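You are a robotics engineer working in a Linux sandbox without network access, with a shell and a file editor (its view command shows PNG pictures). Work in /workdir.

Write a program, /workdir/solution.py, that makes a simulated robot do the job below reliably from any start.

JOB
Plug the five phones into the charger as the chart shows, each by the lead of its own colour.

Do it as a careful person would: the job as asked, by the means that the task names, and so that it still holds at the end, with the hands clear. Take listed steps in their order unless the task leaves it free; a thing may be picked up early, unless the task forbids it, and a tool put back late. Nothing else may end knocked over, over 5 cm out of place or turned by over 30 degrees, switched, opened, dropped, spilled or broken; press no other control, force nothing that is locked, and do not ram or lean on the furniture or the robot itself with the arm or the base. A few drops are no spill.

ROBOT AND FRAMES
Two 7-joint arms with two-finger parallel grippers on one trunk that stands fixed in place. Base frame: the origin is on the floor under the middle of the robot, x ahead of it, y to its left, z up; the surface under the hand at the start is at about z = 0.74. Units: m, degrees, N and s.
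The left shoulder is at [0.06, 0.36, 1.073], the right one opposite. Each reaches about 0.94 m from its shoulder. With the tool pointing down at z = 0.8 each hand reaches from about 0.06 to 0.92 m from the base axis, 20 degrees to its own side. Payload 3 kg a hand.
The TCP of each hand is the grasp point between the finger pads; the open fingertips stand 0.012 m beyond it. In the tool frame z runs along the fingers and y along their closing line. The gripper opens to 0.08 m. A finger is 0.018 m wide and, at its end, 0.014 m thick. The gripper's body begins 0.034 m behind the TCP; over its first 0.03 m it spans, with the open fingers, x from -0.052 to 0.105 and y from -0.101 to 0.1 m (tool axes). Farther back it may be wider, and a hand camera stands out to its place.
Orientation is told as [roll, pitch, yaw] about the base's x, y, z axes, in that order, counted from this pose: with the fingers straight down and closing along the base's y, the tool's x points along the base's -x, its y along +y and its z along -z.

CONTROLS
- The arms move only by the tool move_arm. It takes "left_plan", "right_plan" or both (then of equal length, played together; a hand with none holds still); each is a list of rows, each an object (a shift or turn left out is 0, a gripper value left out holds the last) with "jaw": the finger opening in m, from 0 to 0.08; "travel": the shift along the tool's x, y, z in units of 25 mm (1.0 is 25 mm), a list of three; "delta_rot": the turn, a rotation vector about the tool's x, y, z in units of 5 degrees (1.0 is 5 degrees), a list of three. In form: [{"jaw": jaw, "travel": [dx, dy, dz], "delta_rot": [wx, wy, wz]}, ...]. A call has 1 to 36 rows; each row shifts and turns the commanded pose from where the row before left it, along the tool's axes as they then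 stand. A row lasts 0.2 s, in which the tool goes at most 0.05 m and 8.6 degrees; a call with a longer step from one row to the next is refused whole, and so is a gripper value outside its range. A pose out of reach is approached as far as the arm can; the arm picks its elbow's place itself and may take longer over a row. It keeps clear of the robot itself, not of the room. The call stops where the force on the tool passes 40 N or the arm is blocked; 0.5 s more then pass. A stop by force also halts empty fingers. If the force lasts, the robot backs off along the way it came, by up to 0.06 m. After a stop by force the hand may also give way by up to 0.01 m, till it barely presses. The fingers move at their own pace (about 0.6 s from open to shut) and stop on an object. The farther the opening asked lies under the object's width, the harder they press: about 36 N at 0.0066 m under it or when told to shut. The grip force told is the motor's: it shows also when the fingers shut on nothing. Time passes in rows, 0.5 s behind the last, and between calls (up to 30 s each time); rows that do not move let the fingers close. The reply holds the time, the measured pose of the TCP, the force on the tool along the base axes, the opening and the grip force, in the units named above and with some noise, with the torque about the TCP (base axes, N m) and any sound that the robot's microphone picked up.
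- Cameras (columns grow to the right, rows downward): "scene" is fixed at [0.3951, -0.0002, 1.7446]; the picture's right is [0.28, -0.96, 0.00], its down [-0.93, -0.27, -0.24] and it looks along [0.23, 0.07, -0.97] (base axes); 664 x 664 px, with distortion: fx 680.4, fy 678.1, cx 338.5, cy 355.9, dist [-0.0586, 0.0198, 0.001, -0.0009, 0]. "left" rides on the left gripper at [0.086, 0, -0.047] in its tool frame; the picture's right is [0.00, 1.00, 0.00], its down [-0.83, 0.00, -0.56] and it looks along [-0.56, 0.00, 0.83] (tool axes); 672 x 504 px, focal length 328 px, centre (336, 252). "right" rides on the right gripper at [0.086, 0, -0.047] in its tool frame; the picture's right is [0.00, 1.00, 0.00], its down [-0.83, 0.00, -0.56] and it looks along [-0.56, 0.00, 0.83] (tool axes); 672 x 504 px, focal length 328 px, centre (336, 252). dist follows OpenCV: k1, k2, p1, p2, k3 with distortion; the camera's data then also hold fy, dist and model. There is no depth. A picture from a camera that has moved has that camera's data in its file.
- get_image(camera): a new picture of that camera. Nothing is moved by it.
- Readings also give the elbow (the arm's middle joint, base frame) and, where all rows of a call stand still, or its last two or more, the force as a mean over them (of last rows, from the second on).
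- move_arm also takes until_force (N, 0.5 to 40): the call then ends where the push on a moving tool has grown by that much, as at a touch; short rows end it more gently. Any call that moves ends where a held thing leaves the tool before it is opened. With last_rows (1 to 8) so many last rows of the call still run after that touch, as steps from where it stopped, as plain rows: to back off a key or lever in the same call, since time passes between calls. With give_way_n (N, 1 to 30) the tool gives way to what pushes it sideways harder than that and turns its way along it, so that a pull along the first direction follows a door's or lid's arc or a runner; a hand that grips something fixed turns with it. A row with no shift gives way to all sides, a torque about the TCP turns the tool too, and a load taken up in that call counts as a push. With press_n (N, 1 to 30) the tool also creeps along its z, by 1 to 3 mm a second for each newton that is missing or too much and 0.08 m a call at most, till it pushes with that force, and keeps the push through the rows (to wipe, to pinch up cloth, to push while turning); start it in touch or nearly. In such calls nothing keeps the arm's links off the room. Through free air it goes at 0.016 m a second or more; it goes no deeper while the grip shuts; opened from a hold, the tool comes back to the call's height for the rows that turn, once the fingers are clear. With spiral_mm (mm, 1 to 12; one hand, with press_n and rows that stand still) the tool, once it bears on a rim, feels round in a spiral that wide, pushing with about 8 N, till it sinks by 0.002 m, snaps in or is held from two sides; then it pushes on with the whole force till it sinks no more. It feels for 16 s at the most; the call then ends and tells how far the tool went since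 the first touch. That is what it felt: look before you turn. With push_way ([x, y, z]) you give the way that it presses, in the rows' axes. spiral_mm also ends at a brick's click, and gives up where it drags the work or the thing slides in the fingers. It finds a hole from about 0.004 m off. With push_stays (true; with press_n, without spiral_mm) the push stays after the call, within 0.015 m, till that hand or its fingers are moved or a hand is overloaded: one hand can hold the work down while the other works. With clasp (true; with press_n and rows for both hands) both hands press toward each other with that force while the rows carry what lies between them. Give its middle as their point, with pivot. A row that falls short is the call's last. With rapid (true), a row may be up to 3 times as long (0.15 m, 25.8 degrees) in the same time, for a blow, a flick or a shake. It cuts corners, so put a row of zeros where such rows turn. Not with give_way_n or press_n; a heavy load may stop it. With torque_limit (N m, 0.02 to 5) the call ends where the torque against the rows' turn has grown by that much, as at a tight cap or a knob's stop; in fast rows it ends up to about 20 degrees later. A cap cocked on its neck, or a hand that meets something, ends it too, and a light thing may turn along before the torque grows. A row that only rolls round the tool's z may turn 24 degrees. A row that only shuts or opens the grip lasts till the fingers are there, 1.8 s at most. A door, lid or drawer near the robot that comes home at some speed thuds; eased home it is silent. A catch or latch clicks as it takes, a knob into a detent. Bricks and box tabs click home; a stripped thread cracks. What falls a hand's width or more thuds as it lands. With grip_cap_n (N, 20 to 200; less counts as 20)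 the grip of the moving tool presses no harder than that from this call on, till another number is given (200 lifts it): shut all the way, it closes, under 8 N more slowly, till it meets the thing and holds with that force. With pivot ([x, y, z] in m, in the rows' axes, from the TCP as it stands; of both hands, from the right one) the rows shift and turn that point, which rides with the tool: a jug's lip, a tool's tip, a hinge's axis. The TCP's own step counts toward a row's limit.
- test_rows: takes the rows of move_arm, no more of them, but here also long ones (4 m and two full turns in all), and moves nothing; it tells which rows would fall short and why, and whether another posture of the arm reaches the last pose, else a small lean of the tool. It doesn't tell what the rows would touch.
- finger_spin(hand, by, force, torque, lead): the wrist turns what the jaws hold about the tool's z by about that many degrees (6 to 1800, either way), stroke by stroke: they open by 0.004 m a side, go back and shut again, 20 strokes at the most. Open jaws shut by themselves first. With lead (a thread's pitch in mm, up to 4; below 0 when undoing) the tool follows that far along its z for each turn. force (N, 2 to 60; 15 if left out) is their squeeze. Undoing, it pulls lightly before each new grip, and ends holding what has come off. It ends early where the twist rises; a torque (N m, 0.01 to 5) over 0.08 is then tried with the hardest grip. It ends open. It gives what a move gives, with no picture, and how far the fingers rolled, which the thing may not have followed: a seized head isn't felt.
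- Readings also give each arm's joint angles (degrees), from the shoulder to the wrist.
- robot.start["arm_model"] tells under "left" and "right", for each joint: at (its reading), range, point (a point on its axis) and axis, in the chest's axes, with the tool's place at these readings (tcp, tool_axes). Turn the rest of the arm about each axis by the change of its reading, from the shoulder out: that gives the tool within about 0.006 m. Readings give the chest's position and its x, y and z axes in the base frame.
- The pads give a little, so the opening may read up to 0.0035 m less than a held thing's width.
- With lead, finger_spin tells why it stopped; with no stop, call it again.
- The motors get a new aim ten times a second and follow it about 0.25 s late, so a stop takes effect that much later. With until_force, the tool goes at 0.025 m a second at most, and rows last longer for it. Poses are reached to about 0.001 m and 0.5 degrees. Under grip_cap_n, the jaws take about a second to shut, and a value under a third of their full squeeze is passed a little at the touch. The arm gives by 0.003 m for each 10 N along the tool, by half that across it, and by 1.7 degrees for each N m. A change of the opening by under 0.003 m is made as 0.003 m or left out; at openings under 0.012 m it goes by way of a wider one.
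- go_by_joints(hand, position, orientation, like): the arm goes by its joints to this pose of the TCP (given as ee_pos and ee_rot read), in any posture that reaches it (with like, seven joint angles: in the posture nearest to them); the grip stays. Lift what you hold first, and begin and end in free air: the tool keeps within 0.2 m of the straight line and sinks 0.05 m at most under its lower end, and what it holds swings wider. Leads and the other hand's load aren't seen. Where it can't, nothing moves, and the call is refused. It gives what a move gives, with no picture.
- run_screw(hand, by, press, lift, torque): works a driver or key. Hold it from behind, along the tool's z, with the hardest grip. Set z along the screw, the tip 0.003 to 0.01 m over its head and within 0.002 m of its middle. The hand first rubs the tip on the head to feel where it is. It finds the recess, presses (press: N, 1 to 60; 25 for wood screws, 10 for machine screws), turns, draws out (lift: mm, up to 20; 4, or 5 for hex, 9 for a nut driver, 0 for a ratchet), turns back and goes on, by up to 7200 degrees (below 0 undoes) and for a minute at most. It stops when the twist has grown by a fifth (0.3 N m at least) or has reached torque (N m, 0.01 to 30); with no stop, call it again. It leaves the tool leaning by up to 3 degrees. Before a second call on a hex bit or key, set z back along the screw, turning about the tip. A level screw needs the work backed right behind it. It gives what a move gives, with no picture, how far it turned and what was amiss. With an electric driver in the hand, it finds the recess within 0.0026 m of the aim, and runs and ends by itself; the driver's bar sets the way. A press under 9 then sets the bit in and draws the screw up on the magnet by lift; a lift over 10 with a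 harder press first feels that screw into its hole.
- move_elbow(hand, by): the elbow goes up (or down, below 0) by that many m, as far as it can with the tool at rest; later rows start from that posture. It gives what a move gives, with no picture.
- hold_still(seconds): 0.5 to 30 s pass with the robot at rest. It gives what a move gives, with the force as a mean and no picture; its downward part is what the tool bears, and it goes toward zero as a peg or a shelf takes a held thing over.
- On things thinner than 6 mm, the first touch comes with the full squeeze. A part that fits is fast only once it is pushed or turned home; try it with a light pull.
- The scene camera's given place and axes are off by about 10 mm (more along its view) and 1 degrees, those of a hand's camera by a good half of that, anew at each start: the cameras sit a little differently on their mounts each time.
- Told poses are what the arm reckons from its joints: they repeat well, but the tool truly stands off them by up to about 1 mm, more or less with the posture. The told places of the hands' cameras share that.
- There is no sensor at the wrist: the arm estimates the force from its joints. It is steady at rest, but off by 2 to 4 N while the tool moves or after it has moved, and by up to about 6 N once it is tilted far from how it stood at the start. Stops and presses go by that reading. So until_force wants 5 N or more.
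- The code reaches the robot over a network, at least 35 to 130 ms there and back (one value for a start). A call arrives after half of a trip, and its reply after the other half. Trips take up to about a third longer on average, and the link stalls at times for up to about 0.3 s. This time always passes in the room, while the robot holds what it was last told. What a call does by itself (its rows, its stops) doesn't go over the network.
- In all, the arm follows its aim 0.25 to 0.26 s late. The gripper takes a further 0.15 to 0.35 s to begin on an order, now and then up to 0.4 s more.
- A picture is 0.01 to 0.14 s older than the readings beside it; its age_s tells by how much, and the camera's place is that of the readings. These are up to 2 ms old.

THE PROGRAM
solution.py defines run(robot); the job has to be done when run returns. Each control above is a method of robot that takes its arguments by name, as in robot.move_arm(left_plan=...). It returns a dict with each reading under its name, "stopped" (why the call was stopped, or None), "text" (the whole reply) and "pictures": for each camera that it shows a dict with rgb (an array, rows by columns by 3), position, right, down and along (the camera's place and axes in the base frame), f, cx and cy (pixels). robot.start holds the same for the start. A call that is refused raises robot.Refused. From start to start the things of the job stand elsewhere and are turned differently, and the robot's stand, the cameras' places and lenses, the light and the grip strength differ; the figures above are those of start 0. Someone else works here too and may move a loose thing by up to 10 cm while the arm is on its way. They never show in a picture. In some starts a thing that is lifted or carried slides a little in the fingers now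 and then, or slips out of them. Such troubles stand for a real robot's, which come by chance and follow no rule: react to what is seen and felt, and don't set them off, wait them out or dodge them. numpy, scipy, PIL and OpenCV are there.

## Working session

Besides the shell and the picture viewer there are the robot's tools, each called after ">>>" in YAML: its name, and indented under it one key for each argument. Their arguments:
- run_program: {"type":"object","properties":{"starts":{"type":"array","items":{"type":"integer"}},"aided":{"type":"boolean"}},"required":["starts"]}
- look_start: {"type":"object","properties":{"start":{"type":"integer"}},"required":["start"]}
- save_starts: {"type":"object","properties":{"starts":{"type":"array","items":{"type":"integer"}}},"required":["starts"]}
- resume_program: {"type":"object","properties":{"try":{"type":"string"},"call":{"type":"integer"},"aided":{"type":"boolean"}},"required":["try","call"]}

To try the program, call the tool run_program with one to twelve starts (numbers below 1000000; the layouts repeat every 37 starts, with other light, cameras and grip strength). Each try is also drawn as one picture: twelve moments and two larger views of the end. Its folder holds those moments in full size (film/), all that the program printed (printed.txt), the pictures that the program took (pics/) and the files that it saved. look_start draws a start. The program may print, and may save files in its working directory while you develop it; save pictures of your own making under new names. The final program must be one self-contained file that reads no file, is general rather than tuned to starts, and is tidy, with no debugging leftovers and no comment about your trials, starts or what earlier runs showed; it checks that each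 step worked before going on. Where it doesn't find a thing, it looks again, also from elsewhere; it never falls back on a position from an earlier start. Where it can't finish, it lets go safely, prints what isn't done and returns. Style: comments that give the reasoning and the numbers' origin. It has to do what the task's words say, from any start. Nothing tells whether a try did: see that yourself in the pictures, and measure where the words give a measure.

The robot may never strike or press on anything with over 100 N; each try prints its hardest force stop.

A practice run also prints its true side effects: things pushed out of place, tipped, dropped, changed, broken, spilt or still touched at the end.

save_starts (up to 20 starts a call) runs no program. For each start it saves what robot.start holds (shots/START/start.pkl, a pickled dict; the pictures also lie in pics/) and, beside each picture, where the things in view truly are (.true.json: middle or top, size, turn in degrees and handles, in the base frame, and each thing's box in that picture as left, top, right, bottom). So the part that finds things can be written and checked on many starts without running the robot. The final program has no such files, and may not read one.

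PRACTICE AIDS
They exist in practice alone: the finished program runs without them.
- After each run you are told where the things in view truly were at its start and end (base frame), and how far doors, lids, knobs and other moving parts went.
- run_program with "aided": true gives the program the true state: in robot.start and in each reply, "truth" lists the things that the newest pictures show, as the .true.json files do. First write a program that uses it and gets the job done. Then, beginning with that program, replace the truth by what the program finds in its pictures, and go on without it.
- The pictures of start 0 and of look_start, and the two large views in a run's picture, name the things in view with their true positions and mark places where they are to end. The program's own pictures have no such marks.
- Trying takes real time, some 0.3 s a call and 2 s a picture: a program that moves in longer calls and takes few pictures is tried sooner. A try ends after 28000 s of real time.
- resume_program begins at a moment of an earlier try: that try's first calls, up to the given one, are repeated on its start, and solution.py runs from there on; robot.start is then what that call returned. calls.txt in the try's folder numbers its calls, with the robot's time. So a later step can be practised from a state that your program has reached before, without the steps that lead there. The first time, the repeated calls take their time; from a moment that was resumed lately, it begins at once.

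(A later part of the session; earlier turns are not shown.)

>>> run_program:
  starts: [17,18,19,20,21,22,23,24,25,27]
  aided: true

```text
start 17: the program ran to its end; ended at 648 s after 365 calls; force stops 0; side effects: none; picture: runs/020_start17/film.png
truly, at the start (base frame, m): red charging lead middle [0.524, 0.229, 0.743]; red small plug middle [0.645, 0.175, 0.744], turned -126.0 degrees; red large plug middle [0.611, 0.122, 0.744], turned -128.0 degrees; yellow charging lead middle [0.632, 0.181, 0.742]; yellow small plug middle [0.763, 0.164, 0.744], turned -114.0 degrees; yellow large plug middle [0.746, 0.102, 0.744], turned -113.0 degrees; green charging lead middle [0.62, -0.013, 0.742]; green small plug middle [0.736, 0.058, 0.744], turned -72.0 degrees; green large plug middle [0.756, -0.003, 0.744], turned -72.0 degrees; blue charging lead middle [0.538, -0.192, 0.743]; blue small plug middle [0.661, -0.201, 0.744], turned -75.0 degrees; blue large plug middle [0.671, -0.135, 0.744], turned -78.0 degrees; white charging lead middle [0.523, -0.277, 0.743]; white small plug middle [0.661, -0.337, 0.744], turned -105.0 degrees; white large plug middle [0.64, -0.271, 0.744], turned -108.0 degrees; phone body middle [0.577, -0.618, 0.748], turned -90.0 degrees
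truly, at the end (base frame, m): red charging lead middle [0.66, 0.082, 0.758]; red small plug middle [0.776, 0.207, 0.774], turned -90.0 degrees; red large plug middle [0.776, -0.045, 0.774], turned -92.0 degrees; yellow charging lead middle [0.656, 0.01, 0.758]; yellow small plug middle [0.776, 0.123, 0.774], turned -90.0 degrees; yellow large plug middle [0.776, -0.106, 0.774], turned -93.0 degrees; green charging lead middle [0.648, -0.016, 0.755]; green small plug middle [0.776, 0.039, 0.774], turned -90.0 degrees; green large plug middle [0.776, -0.076, 0.774], turned -88.0 degrees; blue charging lead middle [0.647, -0.21, 0.759]; blue small plug middle [0.776, -0.251, 0.774], turned -90.0 degrees; blue large plug middle [0.774, -0.165, 0.773], turned -94.0 degrees; white charging lead middle [0.673, -0.26, 0.76]; white small plug middle [0.776, -0.335, 0.774], turned -90.0 degrees; white large plug middle [0.776, -0.136, 0.773], turned -89.0 degrees; phone body middle [0.577, -0.618, 0.748], turned -90.0 degrees
truly, parts that move: brown box right front ear turns from 90 (shut) to 0 (open) degrees: -0 at the start, -0 to -0 on the way, -0 at the end
All five phones are plugged in as the chart shows.
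moves 16 {0: 2, 4: 2, 8: 5}

start 18: the program ran to its end; ended at 1008 s after 570 calls; force stops 0; side effects: none; picture: runs/020_start18/film.png
truly, at the start (base frame, m): red charging lead middle [0.604, 0.229, 0.742]; red small plug middle [0.721, 0.298, 0.744], turned -73.0 degrees; red large plug middle [0.74, 0.236, 0.744], turned -73.0 degrees; yellow charging lead middle [0.527, 0.061, 0.743]; yellow small plug middle [0.621, 0.159, 0.744], turned -57.0 degrees; yellow large plug middle [0.655, 0.105, 0.745], turned -57.0 degrees; green charging lead middle [0.602, 0.122, 0.744]; green small plug middle [0.731, 0.084, 0.744], turned -126.0 degrees; green large plug middle [0.693, 0.032, 0.744], turned -126.0 degrees; blue charging lead middle [0.612, 0.029, 0.743]; blue small plug middle [0.701, -0.072, 0.744], turned -125.0 degrees; blue large plug middle [0.738, -0.02, 0.744], turned -125.0 degrees; white charging lead middle [0.567, -0.26, 0.742]; white small plug middle [0.702, -0.277, 0.744], turned -84.0 degrees; white large plug middle [0.695, -0.213, 0.744], turned -84.0 degrees
truly, at the end (base frame, m): red charging lead middle [0.66, 0.181, 0.757]; red small plug middle [0.776, 0.307, 0.774], turned -90.0 degrees; red large plug middle [0.776, 0.054, 0.774], turned -91.0 degrees; yellow charging lead middle [0.657, 0.111, 0.756]; yellow small plug middle [0.776, 0.223, 0.774], turned -90.0 degrees; yellow large plug middle [0.776, -0.006, 0.774], turned -93.0 degrees; green charging lead middle [0.651, 0.069, 0.756]; green small plug middle [0.776, 0.139, 0.774], turned -90.0 degrees; green large plug middle [0.776, 0.024, 0.774], turned -90.0 degrees; blue charging lead middle [0.613, -0.045, 0.751]; blue small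 plug middle [0.775, -0.148, 0.774], turned -104.0 degrees; blue large plug middle [0.618, -0.043, 0.747], turned -142.0 degrees; white charging lead middle [0.653, -0.133, 0.756]; white small plug middle [0.776, -0.235, 0.774], turned -90.0 degrees; white large plug middle [0.776, -0.035, 0.774], turned -95.0 degrees; phone body middle [0.577, -0.518, 0.748], turned -90.0 degrees
truly, parts that move: brown box right front ear turns from 90 (shut) to 0 (open) degrees: -0 at the start, -0 to -0 on the way, -0 at the end
Not done (no plug that is due can be seen and taken). Plugs that are not in: blue large.
moves 19 {0: 2, 4: 9}

start 19: the program ran to its end; ended at 498 s after 281 calls; force stops 0; side effects: none; picture: runs/020_start19/film.png
truly, at the start (base frame, m): red charging lead middle [0.46, 0.327, 0.742]; red small plug middle [0.588, 0.286, 0.744], turned -121.0 degrees; red large plug middle [0.555, 0.231, 0.744], turned -121.0 degrees; yellow charging lead middle [0.489, 0.216, 0.742]; yellow small plug middle [0.626, 0.19, 0.744], turned -123.0 degrees; yellow large plug middle [0.591, 0.136, 0.744], turned -123.0 degrees; green charging lead middle [0.518, 0.014, 0.742]; green small plug middle [0.64, 0.07, 0.744], turned -79.0 degrees; green large plug middle [0.653, 0.008, 0.744], turned -79.0 degrees; blue charging lead middle [0.491, -0.143, 0.743]; blue small plug middle [0.615, -0.088, 0.744], turned -53.0 degrees; blue large plug middle [0.576, -0.038, 0.744], turned -54.0 degrees; white charging lead middle [0.421, -0.191, 0.743]; white small plug middle [0.548, -0.241, 0.744], turned -98.0 degrees; white large plug middle [0.555, -0.18, 0.745], turned -97.0 degrees; boxed battery middle [0.599, 0.51, 0.748], turned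 -90.0 degrees
truly, at the end (base frame, m): red charging lead middle [0.56, 0.181, 0.757]; red small plug middle [0.676, 0.307, 0.774], turned -90.0 degrees; red large plug middle [0.676, 0.054, 0.774], turned -91.0 degrees; yellow charging lead middle [0.558, 0.101, 0.758]; yellow small plug middle [0.676, 0.223, 0.774], turned -90.0 degrees; yellow large plug middle [0.676, -0.006, 0.774], turned -92.0 degrees; green charging lead middle [0.548, 0.072, 0.756]; green small plug middle [0.676, 0.139, 0.774], turned -90.0 degrees; green large plug middle [0.676, 0.023, 0.774], turned -87.0 degrees; blue charging lead middle [0.546, -0.117, 0.757]; blue small plug middle [0.676, -0.151, 0.774], turned -90.0 degrees; blue large plug middle [0.676, -0.067, 0.774], turned -89.0 degrees; white charging lead middle [0.553, -0.135, 0.757]; white small plug middle [0.676, -0.235, 0.774], turned -90.0 degrees; white large plug middle [0.676, -0.036, 0.775], turned -92.0 degrees; phone body middle [0.477, -0.518, 0.748], turned -90.0 degrees
All five phones are plugged in as the chart shows.
moves 11 {4: 2}

start 20: the program ran to its end; ended at 739 s after 438 calls; force stops 1, the hardest at 40 N; side effects: none; picture: runs/020_start20/film.png
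truly, at the start (base frame, m): red charging lead middle [0.446, 0.198, 0.743]; red small plug middle [0.55, 0.28, 0.744], turned -56.0 degrees; red large plug middle [0.571, 0.245, 0.745], turned -60.0 degrees; yellow charging lead middle [0.494, 0.155, 0.743]; yellow small plug middle [0.625, 0.175, 0.744], turned -99.0 degrees; yellow large plug middle [0.625, 0.114, 0.745], turned -89.0 degrees; green charging lead middle [0.547, 0.082, 0.743]; green small plug middle [0.679, 0.069, 0.744], turned -105.0 degrees; green large plug middle [0.662, 0.008, 0.744], turned -107.0 degrees; blue charging lead middle [0.52, -0.177, 0.743]; blue small plug middle [0.644, -0.13, 0.744], turned -62.0 degrees; blue large plug middle [0.614, -0.075, 0.744], turned -59.0 degrees; white charging lead middle [0.585, -0.183, 0.743]; white small plug middle [0.712, -0.226, 0.744], turned -95.0 degrees; white large plug middle [0.72, -0.163, 0.744], turned -97.0 degrees; phone screen middle [0.619, -0.518, 0.751], turned -90.0 degrees
truly, at the end (base frame, m): red charging lead middle [0.61, 0.181, 0.758]; red small plug middle [0.726, 0.307, 0.774], turned -90.0 degrees; red large plug middle [0.726, 0.055, 0.774], turned -91.0 degrees; yellow charging lead middle [0.606, 0.108, 0.756]; yellow small plug middle [0.726, 0.223, 0.774], turned -89.0 degrees; yellow large plug middle [0.726, -0.005, 0.775], turned -93.0 degrees; green charging lead middle [0.597, 0.086, 0.757]; green small plug middle [0.726, 0.139, 0.774], turned -90.0 degrees; green large plug middle [0.726, 0.024, 0.774], turned -88.0 degrees; blue charging lead middle [0.596, -0.104, 0.753]; blue small plug middle [0.726, -0.151, 0.774], turned -90.0 degrees; blue large plug middle [0.725, -0.066, 0.773],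 turned -89.0 degrees; white charging lead middle [0.622, -0.159, 0.76]; white small plug middle [0.726, -0.235, 0.774], turned -90.0 degrees; white large plug middle [0.726, -0.036, 0.775], turned -89.0 degrees; phone body middle [0.527, -0.518, 0.748], turned -90.0 degrees
All five phones are plugged in as the chart shows.
moves 19 {1: 2, 3: 4, 4: 4, 8: 3}

start 21: the program ran to its end; ended at 516 s after 284 calls; force stops 0; side effects: none; picture: runs/020_start21/film.png
truly, at the start (base frame, m): red charging lead middle [0.527, 0.312, 0.742]; red small plug middle [0.659, 0.34, 0.744], turned -92.0 degrees; red large plug middle [0.657, 0.276, 0.744], turned -92.0 degrees; yellow charging lead middle [0.562, 0.191, 0.742]; yellow small plug middle [0.695, 0.216, 0.744], turned -93.0 degrees; yellow large plug middle [0.692, 0.152, 0.744], turned -93.0 degrees; green charging lead middle [0.53, 0.086, 0.742]; green small plug middle [0.653, 0.031, 0.744], turned -128.0 degrees; green large plug middle [0.614, -0.02, 0.744], turned -128.0 degrees; blue charging lead middle [0.583, -0.132, 0.742]; blue small plug middle [0.722, -0.132, 0.744], turned -68.0 degrees; blue large plug middle [0.698, -0.072, 0.744], turned -68.0 degrees; white charging lead middle [0.466, -0.192, 0.742]; white small plug middle [0.585, -0.258, 0.744], turned -105.0 degrees; white large plug middle [0.602, -0.196, 0.744], turned -105.0 degrees; boxed battery middle [0.649, 0.51, 0.748], turned -90.0 degrees
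truly, at the end (base frame, m): red charging lead middle [0.61, 0.182, 0.758]; red small plug middle [0.726, 0.307, 0.774], turned -90.0 degrees; red large plug middle [0.726, 0.055, 0.774], turned -93.0 degrees; yellow charging lead middle [0.607, 0.109, 0.757]; yellow small plug middle [0.726, 0.223, 0.774], turned -90.0 degrees; yellow large plug middle [0.726, -0.006, 0.774], turned -90.0 degrees; green charging lead middle [0.598, 0.075, 0.757]; green small plug middle [0.726, 0.139, 0.774], turned -90.0 degrees; green large plug middle [0.726, 0.024, 0.775], turned -89.0 degrees; blue charging lead middle [0.6, -0.086, 0.755]; blue small plug middle [0.726, -0.151, 0.774], turned -90.0 degrees; blue large plug middle [0.726, -0.067, 0.774], turned -88.0 degrees; white charging lead middle [0.603, -0.137, 0.758]; white small plug middle [0.726, -0.235, 0.774], turned -90.0 degrees; white large plug middle [0.726, -0.036, 0.774], turned -88.0 degrees; phone body middle [0.527, -0.518, 0.748], turned -90.0 degrees
truly, parts that move: brown box right side turns from 90 (shut) to 0 (open) degrees: 0 at the start, 0 to 0 on the way, 0 at the end
All five phones are plugged in as the chart shows.
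moves 11 {7: 2}

start 22: the program ran to its end; ended at 512 s after 289 calls; force stops 0; side effects: none; picture: runs/020_start22/film.png
truly, at the start (base frame, m): red charging lead middle [0.638, 0.146, 0.742]; red small plug middle [0.772, 0.166, 0.744], turned -95.0 degrees; red large plug middle [0.766, 0.102, 0.744], turned -95.0 degrees; yellow charging lead middle [0.55, -0.019, 0.742]; yellow small plug middle [0.674, 0.036, 0.744], turned -80.0 degrees; yellow large plug middle [0.686, -0.027, 0.744], turned -80.0 degrees; green charging lead middle [0.624, -0.082, 0.745]; green small plug middle [0.755, -0.111, 0.744], turned -118.0 degrees; green large plug middle [0.725, -0.168, 0.744], turned -118.0 degrees; blue charging lead middle [0.53, -0.183, 0.742]; blue small plug middle [0.665, -0.173, 0.744], turned -72.0 degrees; blue large plug middle [0.645, -0.112, 0.744], turned -72.0 degrees; white charging lead middle [0.546, -0.329, 0.742]; white small plug middle [0.662, -0.399, 0.744], turned -107.0 degrees; white large plug middle [0.681, -0.337, 0.744], turned -107.0 degrees; boxed battery middle [0.699, 0.36, 0.748], turned -90.0 degrees
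truly, at the end (base frame, m): red charging lead middle [0.66, 0.031, 0.757]; red small plug middle [0.776, 0.157, 0.774], turned -90.0 degrees; red large plug middle [0.776, -0.095, 0.774], turned -91.0 degrees; yellow charging lead middle [0.657, -0.04, 0.756]; yellow small plug middle [0.776, 0.073, 0.774], turned -90.0 degrees; yellow large plug middle [0.776, -0.155, 0.774], turned -92.0 degrees; green charging lead middle [0.651, -0.089, 0.757]; green small plug middle [0.776, -0.011, 0.774], turned -90.0 degrees; green large plug middle [0.776, -0.126, 0.774], turned -87.0 degrees; blue charging lead middle [0.657, -0.217, 0.759]; blue small plug middle [0.776, -0.301, 0.774], turned -90.0 degrees; blue large plug middle [0.776, -0.216, 0.774], turned -90.0 degrees; white charging lead middle [0.658, -0.274, 0.753]; white small plug middle [0.776, -0.385, 0.774], turned -90.0 degrees; white large plug middle [0.753, -0.184, 0.744], turned -60.0 degrees; phone body middle [0.577, -0.668, 0.748], turned -90.0 degrees
truly, parts that move: brown box right front ear turns from 90 (shut) to 0 (open) degrees: -0 at the start, -0 to -0 on the way, -0 at the end
Not done (no plug that is due can be seen and taken). Plugs that are not in: white large.
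moves 11 {0: 2}

start 23: the program ran to its end; ended at 565 s after 315 calls; force stops 1, the hardest at 40 N; side effects: none; picture: runs/020_start23/film.png
truly, at the start (base frame, m): red charging lead middle [0.44, 0.186, 0.742]; red small plug middle [0.573, 0.161, 0.744], turned -114.0 degrees; red large plug middle [0.547, 0.102, 0.744], turned -114.0 degrees; yellow charging lead middle [0.402, -0.032, 0.742]; yellow small plug middle [0.529, 0.017, 0.744], turned -83.0 degrees; yellow large plug middle [0.537, -0.047, 0.744], turned -83.0 degrees; green charging lead middle [0.53, -0.121, 0.743]; green small plug middle [0.619, -0.019, 0.744], turned -55.0 degrees; green large plug middle [0.657, -0.071, 0.744], turned -55.0 degrees; blue charging lead middle [0.5, -0.174, 0.743]; blue small plug middle [0.635, -0.181, 0.744], turned -79.0 degrees; blue large plug middle [0.623, -0.118, 0.745], turned -79.0 degrees; white charging lead middle [0.491, -0.422, 0.742]; white small plug middle [0.625, -0.403, 0.744], turned -68.0 degrees; white large plug middle [0.602, -0.344, 0.744], turned -68.0 degrees
truly, at the end (base frame, m): red charging lead middle [0.56, 0.032, 0.757]; red small plug middle [0.676, 0.157, 0.774], turned -90.0 degrees; red large plug middle [0.676, -0.095, 0.774], turned -91.0 degrees; yellow charging lead middle [0.557, -0.042, 0.756]; yellow small plug middle [0.676, 0.073, 0.774], turned -90.0 degrees; yellow large plug middle [0.676, -0.156, 0.774], turned -89.0 degrees; green charging lead middle [0.552, -0.093, 0.757]; green small plug middle [0.676, -0.011, 0.774], turned -90.0 degrees; green large plug middle [0.676, -0.126, 0.774], turned -87.0 degrees; blue charging lead middle [0.557, -0.219, 0.758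]; blue small plug middle [0.676, -0.301, 0.774], turned -90.0 degrees; blue large plug middle [0.676, -0.216, 0.773], turned -90.0 degrees; white charging lead middle [0.553, -0.284, 0.757]; white small plug middle [0.676, -0.385, 0.774], turned -90.0 degrees; white large plug middle [0.676, -0.186, 0.774], turned -88.0 degrees; boxed battery middle [0.599, 0.36, 0.748], turned -90.0 degrees
truly, parts that move: brown box right side turns from 90 (shut) to 0 (open) degrees: 0 at the start, 0 to 0 on the way, 0 at the end
All five phones are plugged in as the chart shows.
moves 13 {1: 4}

start 24: the program ran to its end; ended at 587 s after 329 calls; force stops 0; side effects: none; picture: runs/020_start24/film.png
truly, at the start (base frame, m): red charging lead middle [0.602, 0.197, 0.742]; red small plug middle [0.73, 0.243, 0.744], turned -84.0 degrees; red large plug middle [0.737, 0.179, 0.744], turned -84.0 degrees; yellow charging lead middle [0.516, 0.083, 0.742]; yellow small plug middle [0.645, 0.042, 0.744], turned -121.0 degrees; yellow large plug middle [0.612, -0.013, 0.744], turned -121.0 degrees; green charging lead middle [0.588, -0.013, 0.745]; green small plug middle [0.707, 0.047, 0.744], turned -77.0 degrees; green large plug middle [0.721, -0.016, 0.744], turned -77.0 degrees; blue charging lead middle [0.563, -0.11, 0.744]; blue small plug middle [0.672, -0.185, 0.744], turned -113.0 degrees; blue large plug middle [0.697, -0.127, 0.744], turned -113.0 degrees; white charging lead middle [0.462, -0.214, 0.739]; white small plug middle [0.597, -0.202, 0.744], turned -71.0 degrees; white large plug middle [0.577, -0.141, 0.744], turned -71.0 degrees; phone body middle [0.577, -0.568, 0.748], turned -90.0 degrees
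truly, at the end (base frame, m): red charging lead middle [0.66, 0.132, 0.758]; red small plug middle [0.776, 0.257, 0.774], turned -90.0 degrees; red large plug middle [0.776, 0.005, 0.774], turned -92.0 degrees; yellow charging lead middle [0.657, 0.059, 0.756]; yellow small plug middle [0.776, 0.173, 0.774], turned -90.0 degrees; yellow large plug middle [0.776, -0.055, 0.773], turned -90.0 degrees; green charging lead middle [0.65, 0.043, 0.758]; green small plug middle [0.776, 0.089, 0.774], turned -90.0 degrees; green large plug middle [0.776, -0.026, 0.775], turned -89.0 degrees; blue charging lead middle [0.648, -0.168, 0.757]; blue small plug middle [0.776, -0.201, 0.774], turned -90.0 degrees; blue large plug middle [0.776, -0.117, 0.774], turned -86.0 degrees; white charging lead middle [0.689, -0.133, 0.772]; white small plug middle [0.776, -0.285, 0.774], turned -90.0 degrees; white large plug middle [0.776, -0.085, 0.774], turned -94.0 degrees; phone body middle [0.577, -0.568, 0.748], turned -90.0 degrees
truly, parts that move: brown box right front ear turns from 90 (shut) to 0 (open) degrees: -0 at the start, -0 to -0 on the way, -0 at the end
All five phones are plugged in as the chart shows.
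moves 13 {0: 2, 1: 2, 3: 2}

start 25: the program ran to its end; ended at 599 s after 332 calls; force stops 0; side effects: none; picture: runs/020_start25/film.png
truly, at the start (base frame, m): red charging lead middle [0.533, 0.186, 0.742]; red small plug middle [0.649, 0.256, 0.744], turned -72.0 degrees; red large plug middle [0.668, 0.195, 0.744], turned -72.0 degrees; yellow charging lead middle [0.538, 0.003, 0.742]; yellow small plug middle [0.649, 0.096, 0.744], turned -58.0 degrees; yellow large plug middle [0.661, 0.03, 0.744], turned -61.0 degrees; green charging lead middle [0.479, -0.099, 0.742]; green small plug middle [0.605, -0.071, 0.744], turned -91.0 degrees; green large plug middle [0.615, -0.129, 0.744], turned -91.0 degrees; blue charging lead middle [0.553, -0.141, 0.743]; blue small plug middle [0.681, -0.187, 0.744], turned -96.0 degrees; blue large plug middle [0.687, -0.123, 0.744], turned -96.0 degrees; white charging lead middle [0.527, -0.271, 0.742]; white small plug middle [0.637, -0.351, 0.744], turned -112.0 degrees; white large plug middle [0.661, -0.291, 0.744], turned -112.0 degrees; boxed battery middle [0.649, 0.41, 0.748], turned -90.0 degrees
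truly, at the end (base frame, m): red charging lead middle [0.61, 0.081, 0.755]; red small plug middle [0.726, 0.207, 0.773], turned -89.0 degrees; red large plug middle [0.726, -0.045, 0.774], turned -91.0 degrees; yellow charging lead middle [0.607, 0.008, 0.756]; yellow small plug middle [0.726, 0.123, 0.774], turned -90.0 degrees; yellow large plug middle [0.726, -0.106, 0.774], turned -88.0 degrees; green charging lead middle [0.597, -0.023, 0.757]; green small plug middle [0.726, 0.039, 0.774], turned -90.0 degrees; green large plug middle [0.726, -0.076, 0.775], turned -89.0 degrees; blue charging lead middle [0.596, -0.198, 0.755]; blue small plug middle [0.726, -0.251, 0.774], turned -90.0 degrees; blue large plug middle [0.724, -0.167, 0.773], turned -87.0 degrees; white charging lead middle [0.602, -0.24, 0.757]; white small plug middle [0.726, -0.335, 0.774], turned -90.0 degrees; white large plug middle [0.726, -0.137, 0.774], turned -87.0 degrees; brown box right front ear middle [0.513, 0.532, 0.741], turned to -0.0 degrees (shut 90.0, open 0.0)
truly, parts that move: brown box right front ear turns from 90 (shut) to 0 (open) degrees: -0 at the start, -0 to -0 on the way, -0 at the end
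All five phones are plugged in as the chart shows.
moves 12 {7: 2, 8: 2}

start 27: the program ran to its end; ended at 490 s after 272 calls; force stops 0; side effects: none; picture: runs/020_start27/film.png
truly, at the start (base frame, m): red charging lead middle [0.6, 0.31, 0.742]; red small plug middle [0.724, 0.257, 0.744], turned -127.0 degrees; red large plug middle [0.688, 0.205, 0.744], turned -126.0 degrees; yellow charging lead middle [0.54, 0.201, 0.742]; yellow small plug middle [0.667, 0.154, 0.744], turned -124.0 degrees; yellow large plug middle [0.632, 0.101, 0.744], turned -124.0 degrees; green charging lead middle [0.542, 0.041, 0.742]; green small plug middle [0.676, 0.029, 0.744], turned -109.0 degrees; green large plug middle [0.656, -0.032, 0.744], turned -109.0 degrees; blue charging lead middle [0.541, -0.075, 0.742]; blue small plug middle [0.648, -0.158, 0.744], turned -114.0 degrees; blue large plug middle [0.675, -0.1, 0.744], turned -114.0 degrees; white charging lead middle [0.577, -0.201, 0.742]; white small plug middle [0.705, -0.236, 0.744], turned -96.0 degrees; white large plug middle [0.712, -0.173, 0.744], turned -96.0 degrees; boxed battery middle [0.649, 0.46, 0.748], turned -90.0 degrees
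truly, at the end (base frame, m): red charging lead middle [0.61, 0.13, 0.757]; red small plug middle [0.726, 0.257, 0.773], turned -90.0 degrees; red large plug middle [0.726, 0.005, 0.774], turned -91.0 degrees; yellow charging lead middle [0.606, 0.059, 0.758]; yellow small plug middle [0.726, 0.173, 0.774], turned -90.0 degrees; yellow large plug middle [0.726, -0.055, 0.774], turned -93.0 degrees; green charging lead middle [0.598, 0.034, 0.755]; green small plug middle [0.726, 0.089, 0.774], turned -90.0 degrees; green large plug middle [0.726, -0.026, 0.774], turned -88.0 degrees; blue charging lead middle [0.598, -0.176, 0.756]; blue small plug middle [0.726, -0.201, 0.774], turned -90.0 degrees; blue large plug middle [0.726, -0.116, 0.774], turned -89.0 degrees; white charging lead middle [0.603, -0.188, 0.757]; white small plug middle [0.726, -0.284, 0.774], turned -91.0 degrees; white large plug middle [0.726, -0.086, 0.774], turned -91.0 degrees; phone body middle [0.527, -0.568, 0.748], turned -90.0 degrees
All five phones are plugged in as the chart shows.
moves 11 {4: 2}
```

```bash
cd /workdir; python3 dev/lg.py -q runs/020_start*
```

```text
020_start17: wS | bL | #2 wL -102,-150,-7 R D p-10 no4 (0,2)OK8 | gS | yL | #5 gL -31,101,17 R D p-25 no8 (0,2)OK10 | #6 rL -160,191,-41 L cord MOVEcord@-184,212 p0 c0.6 gap1.7 ->-235,250,-40 | yS | rS | rL | #10 bS -22,-102,-65 R cord nears0.77 | #11 bS -21,-102,-65 R cord nears0.77 MOVEcord@-211,-68 p0 c2.8 gap2.5 ->-248,-81,-22 [not plugged blue large] | #12 bS -34,-89,-28 R cord MOVEcord@-174,-40 p0 c1.6 gap1.7 ->-242,-54,-2 | bL | #14 bS -32,-85,-17 R cord MOVEcord@-54,-77 p-10 c3.2 gap2.5 ->-123,-104,-16 | bS | #16
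020_start18: rS | wS | bS | gL | gS | #5 rL -47,241,16 L WAIT MOVE p-10 ->-63,269,25 | yS | rL | #8 bL -20,-11,-33 L WAIT cord | #9 bL -20,-11,-34 L WAIT cord | yL | wL | #12 | #13 | #14 bL -18,-9,-29 R cord MOVEcord@-202,-6 p0 c2.0 gap2.1 ->-258,-48,41 | #15 bL -96,47,34 R D p-10 no4 (0,2)no4 (0,-2)no1 (0,4)no3 (0,-4)no1 (1.5,0)no2 (-1.5,0)no1 ->-73,-79,-15 | #16 bL -52,-89,-47 R cord D p-25 t10 c0.1 no2 (0,2)no4 (0,-2)no2 (0,4)no4 (0,-4)no2 (1.5,0)no2 (-1.5,0)no2 ->-83,-59,-25 | #17 bL -73,-63,-52 R D p-18 no1 (0,2)no1 (0,-2)no-1 (0,4)no-1 (0,-4)no-1 (1.5,0)no-0 (-1.5,0)no-1 ->-63,100,2 | #18 bL -57,102,23 R D p-10 no4 (0,2)no4 (0,-2)no1 (0,4)no4 (0,-4)no2 (1.5,0)no2 (-1.5,0)no2 ->-173,-19,-25 | #19 bL -152,-30,-57 R D p-10 no2 (0,2)no4 (0,-2)no2 (0,4)no5 (0,-4)no2 (1.5,0)no2 (-1.5,0)no2 ->-173,-19,-25 | #20 bL -154,-28,-56 R D p-10 no2 (0,2)no5 (0,-2)no2 (0,4)no5 (0,-4)no2 (1.5,0)no3 (-1.5,0)no2 ->-188,-16,-25 | #21 | #22 | #23
020_start19: rS | wS | gL | #3 yL -96,145,-33 L D p-10 no7 (0,2)OK10 | yS | gS | rL | #7 bL -112,-35,36 R WAIT MOVE p-10 ->-133,-21,25 | wL | bS | bL | #11
020_start20: rS | bL | wS | #3 wL -19,-157,-7 R nearl0.74 nearl0.65 | #4 wL -19,-157,-7 R nearl0.78 D p-18 no5 (0,2)OK8 | #5 gL -76,14,-17 L WAIT MOVE p-10 ->-123,1,-25 | #6 yL -113,119,1 R D p-10 high no5 (0,2)no6 (0,-2)no1 (0,4)no6 (0,-4)no1 (1.5,0)no2 (-1.5,0)OK10 | yS | gS | gL | rL | #11 bS -31,-41,7 R cord MOVEcord@-149,-80 p0 c1.4 gap3.1 ->-164,-141,32 [not plugged white large] | #12 bS -65,-62,29 R cord nears0.59 MOVEcord@-149,-89 p0 c1.1 gap2.7 ->-184,-149,10 [not plugged blue large] | #13 bL -62,-80,36 R WAIT cord MOVEcord@-130,-121 p0 c2.8 gap3.1 ->-142,-160,30 | #14 bL -76,-117,33 R WAIT cord MOVEcord@-189,-172 p0 c1.4 gap2.7 ->-213,-231,15 | #15 wL -91,-116,58 R MOVE p-10 c0.2 gap16.7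 ->-55,-138,25 | wL | bL | bS | #19
020_start21: rS | bL | bS | wS | #4 wL -134,-189,-19 R D p-10 no4 (0,2)OK9 | yS | #6 gS -83,38,-37 L WAIT MOVE p-10 ->-93,61,-25 | yL | gL | gS | rL | #11
020_start22: rS | wL | wS | bS | bL | yL | yS | gS | #8 gL -42,-25,18 R cord D p-10 high t-10 c0.6 OK9 [not plugged white large] | #9 rL -21,258,-3 L cord MOVEcord@-46,259 p0 c0.5 gap2.7 ->-86,271,-2 | rL | #11 | #12 | #13
020_start23: rS | wS | bS | wL | bL | yL | yS | gS | #8 gL -28,81,60 R cord MOVEcord@-91,-10 p0 c1.2 gap2.1 ->-126,-21,44 | #9 gL -42,53,53 R cord MOVEcord@-99,-12 p0 c1.0 gap2.1 ->-166,-2,35 | #10 gL -84,34,41 R cord MOVE p-10 c0.2 ->-65,-90,-2 | gL | rL | #13
020_start24: rS | gS | wS | bS | bL | #5 wL -209,-71,75 R nearl0.70 MOVE p-10 high c0.4 ->-145,-118,25 | #6 wL -148,-119,28 R D p-10 no4 (0,2)no6 (0,-2)no-1 (0,4)no-1 (0,-4)no-1 (1.5,0)no-1 (-1.5,0)OK8 | #7 gL -65,39,8 R WAIT MOVE p-10 ->-153,-9,-25 | yL | #9 rL -51,234,6 L WAIT MOVE p-10 ->-93,259,18 | yS | #11 gL -111,-52,-54 R cord nearl0.78 D p-10 high c0.2 OK8 | rL | #13
020_start25: yS | rS | wS | bL | #4 bS -54,-82,5 R D p-10 no11 (0,2)no11 (0,-2)no11 (0,4)no11 (0,-4)no11 (1.5,0)no11 (-1.5,0)no11 ->-63,-119,-10 | #5 wL -77,-184,-22 R D p-10 no0 (0,2)OK9 | #6 gS -132,35,-1 R WAIT MOVE p-10 ->-233,69,25 | yL | bS | #9 gL -125,-24,1 R D p-10 no6 (0,2)OK9 | rL | gS | #12
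020_start27: wS | gL | gS | yL | yS | rL | #6 bL -63,-42,-24 R WAIT MOVE p-10 ->-143,-9,-25 | wL | bS | rS | bL | #11
```

```bash
cd /workdir; ls runs/020_start22 runs/020_start22/pics | head -80; cat dev/mont.py dev/near.py dev/lib.py; python3 dev/mont.py v/a.png 2 0.8 runs/020_start22/map08.png runs/020_start22/map09.png runs/020_start22/map11.png runs/020_start22/map12.png
```

```text
runs/020_start22:
calls.txt
film
film.png
log.txt
map00.png
map01.png
map02.png
map03.png
map04.png
map05.png
map06.png
map07.png
map08.png
map09.png
map10.png
map11.png
map12.png
map13.png
pics
printed.txt
solution.py
state.pkl

runs/020_start22/pics:
000_left.json
000_left.png
000_right.json
000_right.png
000_scene.json
000_scene.png
005_left.json
005_left.png
007_left.json
007_left.png
009_left.json
009_left.png
013_right.json
013_right.png
015_right.json
015_right.png
018_right.json
018_right.png
022_left.json
022_left.png
024_left.json
024_left.png
026_left.json
026_left.png
029_left.json
029_left.png
031_left.json
031_left.png
035_right.json
035_right.png
037_right.json
037_right.png
040_right.json
040_right.png
042_right.json
042_right.png
044_right.json
044_right.png
048_left.json
048_left.png
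052_right.json
052_right.png
057_left.json
057_left.png
059_right.json
059_right.png
063_left.json
063_left.png
084_left.json
084_left.png
087_right.json
087_right.png
091_right.json
091_right.png
110_right.json
import sys,cv2,numpy as np
def mont(ims,cols,out,scale=1):
    ims=[cv2.resize(i,None,fx=scale,fy=scale,interpolation=cv2.INTER_AREA if scale<1 else cv2.INTER_CUBIC) if scale!=1 else i for i in ims]
    H=max(i.shape[0] for i in ims);W=max(i.shape[1] for i in ims)
    ims=[cv2.copyMakeBorder(i,0,H-i.shape[0],0,W-i.shape[1],0) for i in ims]
    while len(ims)%cols: ims.append(np.zeros_like(ims[0]))
    cv2.imwrite(out,np.vstack([np.hstack(ims[i:i+cols]) for i in range(0,len(ims),cols)]))
if __name__=='__main__':
    mont([cv2.imread(f) for f in sys.argv[4:]],int(sys.argv[2]),sys.argv[1],float(sys.argv[3]))
# near.py out run:move ... : crops of the near look of these moves
import sys,re,cv2,glob,json,numpy as np
sys.path.insert(0,'/workdir/dev')
from mont import mont
ims=[]
for a in sys.argv[2:]:
    d,k=a.split(':'); d='runs/'+d
    t=[int(l.split()[-1]) for l in open(d+'/log.txt') if l.startswith('== survey')][int(k)]
    calls=[(int(l.split()[0]),float(l.split()[1])) for l in open(d+'/calls.txt') if 'get_image' in l]
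    c=[c for c,tt in calls if tt>t+1.2+0][0:]
    # skip the survey's second picture
    last=max(c for c,tt in calls if tt<t+1.0+2.6 and tt>t-1)
    c=[x for x,_ in calls if x>last][0]
    f=[sorted(glob.glob(d+'/pics/*.png'),key=lambda n:int(n.split('/')[-1].split('_')[0]))[3+[x for x,_ in calls].index(c)]]
    im=cv2.imread(f[0])[120:420,180:490]; cv2.putText(im,a[4:],(3,14),0,.5,(255,0,255),1); ims.append(im)
mont(ims,4,sys.argv[1],1.25)
import glob,pickle,sys,os
sys.path.insert(0,'/workdir/dev')
from mont import mont
for _f in sorted(glob.glob('/workdir/dev/src/*.py')): exec(compile(open(_f).read(),_f,'exec'))
np.set_printoptions(precision=4,suppress=True,linewidth=160)
def oldlog(d):
    out={}
    for tag,h,r,l in pickle.load(open(d+'/log.pkl','rb')):
        p=dict(r['pictures'][h],tcp=np.array(l[h+'_ee_pos']),tool_axes=tool_axes(*l[h+'_ee_rot']),gap=l[h+'_finger_gap'],truth=r.get('truth'))
        out.setdefault(h,{}).setdefault(tag,[]).append(p)
    return out
def load10():
    out={}
    for d in sorted(glob.glob('/workdir/runs/010_*')):
        out[int(d.split('start')[1])]=pickle.load(open(d+'/log.pkl','rb'))
    return out
def local_view(p,o):
    F=Frame(o['rack'][0]-[0,0,PORT_Z],o['rack'][1])
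    q=dict(p,position=F.local(p['position']),tcp=F.local(p['tcp']),tool_axes=F.axes.T@p['tool_axes'],**{k:p[k]@F.axes for k in('right','down','along')})
    v=View(q,o['mount']); v.frame=F; return v
import json
def run_views(d):
    """all program pictures of a run as Views (tcp/tool axes derived from the camera), with their times"""
    st=pickle.load(open(d+'/state.pkl','rb'))
    times=[float(l.split()[1]) for l in open(d+'/calls.txt') if 'get_image' in l]
    fs=sorted(glob.glob(d+'/pics/*.png'),key=lambda n:int(n.split('/')[-1].split('_')[0]))[3:]
    def mk(f):
        h='left' if 'left' in f else 'right'; F=Frame(*st['frames'][h]); j=json.load(open(f[:-3]+'json'))
        ref=[p for p in st['last']][0]; C=np.column_stack([ref[k] for k in('right','down','along')]); T=C.T@ref['tool_axes']; off=(ref['tcp']-ref['position'])@C
        p=dict(j,rgb=cv2.imread(f)[...,::-1].copy(),position=F.local(j['position']),gap=0.08,**{k:np.array(j[k])@F.axes for k in('right','down','along')})
        C=np.column_stack([p[k] for k in('right','down','along')]); p['tool_axes']=C@T; p['tcp']=p['position']+C@off
        return View(p,st['mounts'][h])
    return [(t,f,(lambda f=f:mk(f))) for t,f in zip(times,fs)],st
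def survey_views(d,k):
    vs,st=run_views(d); t=[int(l.split()[-1]) for l in open(d+'/log.txt') if l.startswith('== survey')][k]
    i=min(range(len(vs)),key=lambda i:abs(vs[i][0]-t-0.5)+(0 if 'left' in vs[i][1] else 99))
    j=i+1 if i+1<len(vs) and 'right' in vs[i+1][1] and vs[i+1][0]-vs[i][0]<min(6,vs[i][0]-vs[i-1][0]) else i-1
    return [vs[i][2](),vs[j][2]()]
```

View /workdir/v/a.png

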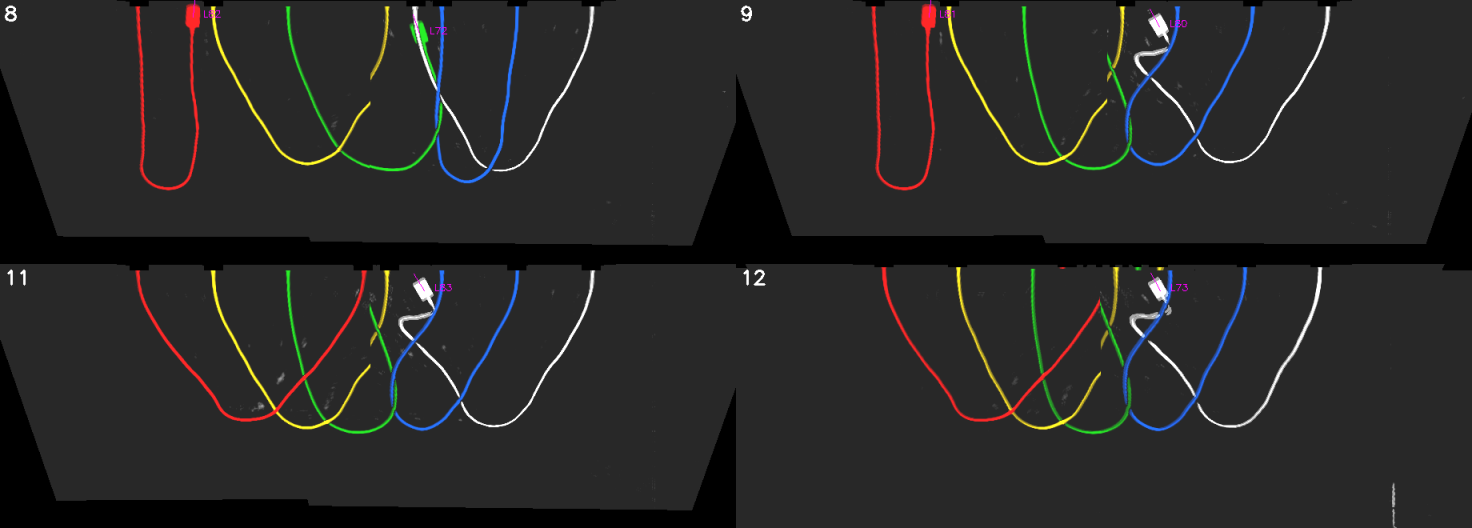

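```bash
cd /workdir; python3 dev/lg.py runs/020_start22 runs/020_start18 | cut -c1-1200; python3 dev/mont.py v/a.png 2 0.8 runs/020_start22/map0[0125].png runs/020_start18/map{00,03,08,14,15,20}.png
```

```text
020_start22: #0 rS -15,321,-6 L D p-10 OK7 | #1 wL -107,-181,-17 R D p-10 OK9 | #2 wS -122,-242,-42 R D p-10 OK8 | #3 bS -122,-18,17 R D p-10 OK7 | #4 bL -143,45,37 R D p-10 high OK9 | #5 yL -102,128,10 R D p-10 OK9 | #6 yS -110,190,36 L D p-10 OK7 | #7 gS -32,42,1 R D p-25 OK7 | #8 gL -42,-25,18 R cord D p-10 high t-10 c0.6 OK9 [not plugged white large] | #9 rL -21,258,-3 L cord MOVEcord@-46,259 p0 c0.5 gap2.7 ->-86,271,-2 | #10 rL -60,269,0 R D p-18 OK9 | #11 | #12 | #13
020_start18: #0 rS -65,302,16 L D p-10 OK7 | #1 wS -86,-272,7 R D p-10 OK7 | #2 bS -85,-65,-35 R D p-10 OK8 | #3 gL -90,42,-31 L D p-10 high c0.4 OK9 | #4 gS -55,93,-43 L D p-10 OK7 | #5 rL -47,241,16 L WAIT MOVE p-10 ->-63,269,25 | #6 yS -165,162,32 L D p-10 high OK11 | #7 rL -59,269,25 L D p-10 OK9 | #8 bL -20,-11,-33 L WAIT cord | #9 bL -20,-11,-34 L WAIT cord | #10 yL -113,51,36 R D p-10 high c0.2 OK9 | #11 wL -91,-206,-3 R D p-10 OK9 | #12 | #13 | #14 bL -18,-9,-29 R cord MOVEcord@-202,-6 p0 c2.0 gap2.1 ->-258,-48,41 | #15 bL -96,47,34 R D p-10 no4 (0,2)no4 (0,-2)no1 (0,4)no3 (0,-4)no1 (1.5,0)no2 (-1.5,0)no1 ->-73,-79,-15 | #16 bL -52,-89,-47 R cord D p-25 t10 c0.1 no2 (0,2)no4 (0,-2)no2 (0,4)no4 (0,-4)no2 (1.5,0)no2 (-1.5,0)no2 ->-83,-59,-25 | #17 bL -73,-63,-52 R D p-18 no1 (0,2)no1 (0,-2)no-1 (0,4)no-1 (0,-4)no-1 (1.5,0)no-0 (-1.5,0)no-1 ->-63,100,2 | #18 bL -57,102,23 R D p-10 no4 (0,2)no4 (0,-2)no1 (0,4)no4 (0,-4)no2 (1.5,0)no2 (-1.5,0)no2 ->-173,-19,-25 | #19 bL -152,-30,-57 R D p-10 no2 (0,2)no4 (0,-2)no2 (0,4)no5 (0,-4)no2 (1.5,0)no2 (-1.5,0)no2 ->-173,-19,-25 | #20 bL -154,-28,-56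 R D p-10 no2 (0,2)no5 (0,-2)no2 (0,4)no5 (0,-4)no2 (1.5,0)no3 (-1.5,0)no2 ->-188,-16,-25
```

View /workdir/v/a.png

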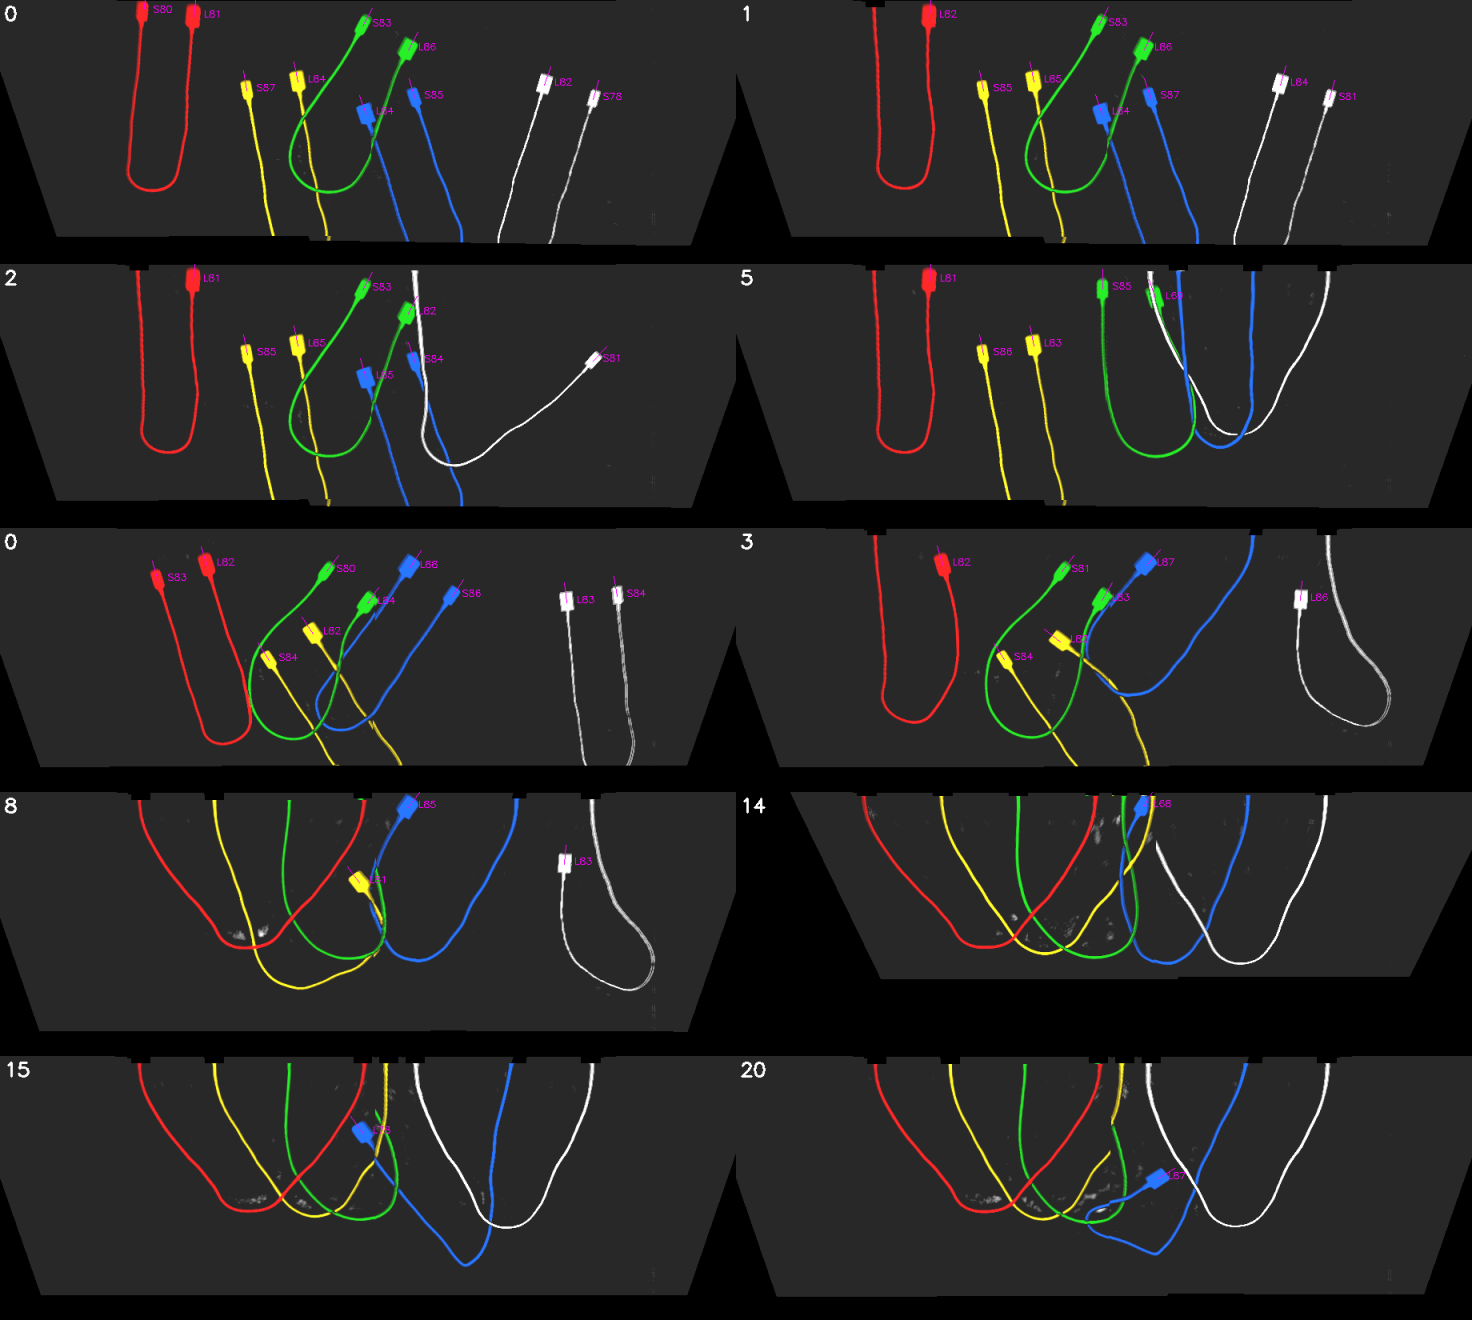

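```bash
cd /workdir; python3 dev/near.py v/a.png 020_start18:8 020_start18:14 020_start18:15 020_start18:16 020_start18:18 020_start18:19 020_start18:20 020_start18:11
```

```text
(no output)
```

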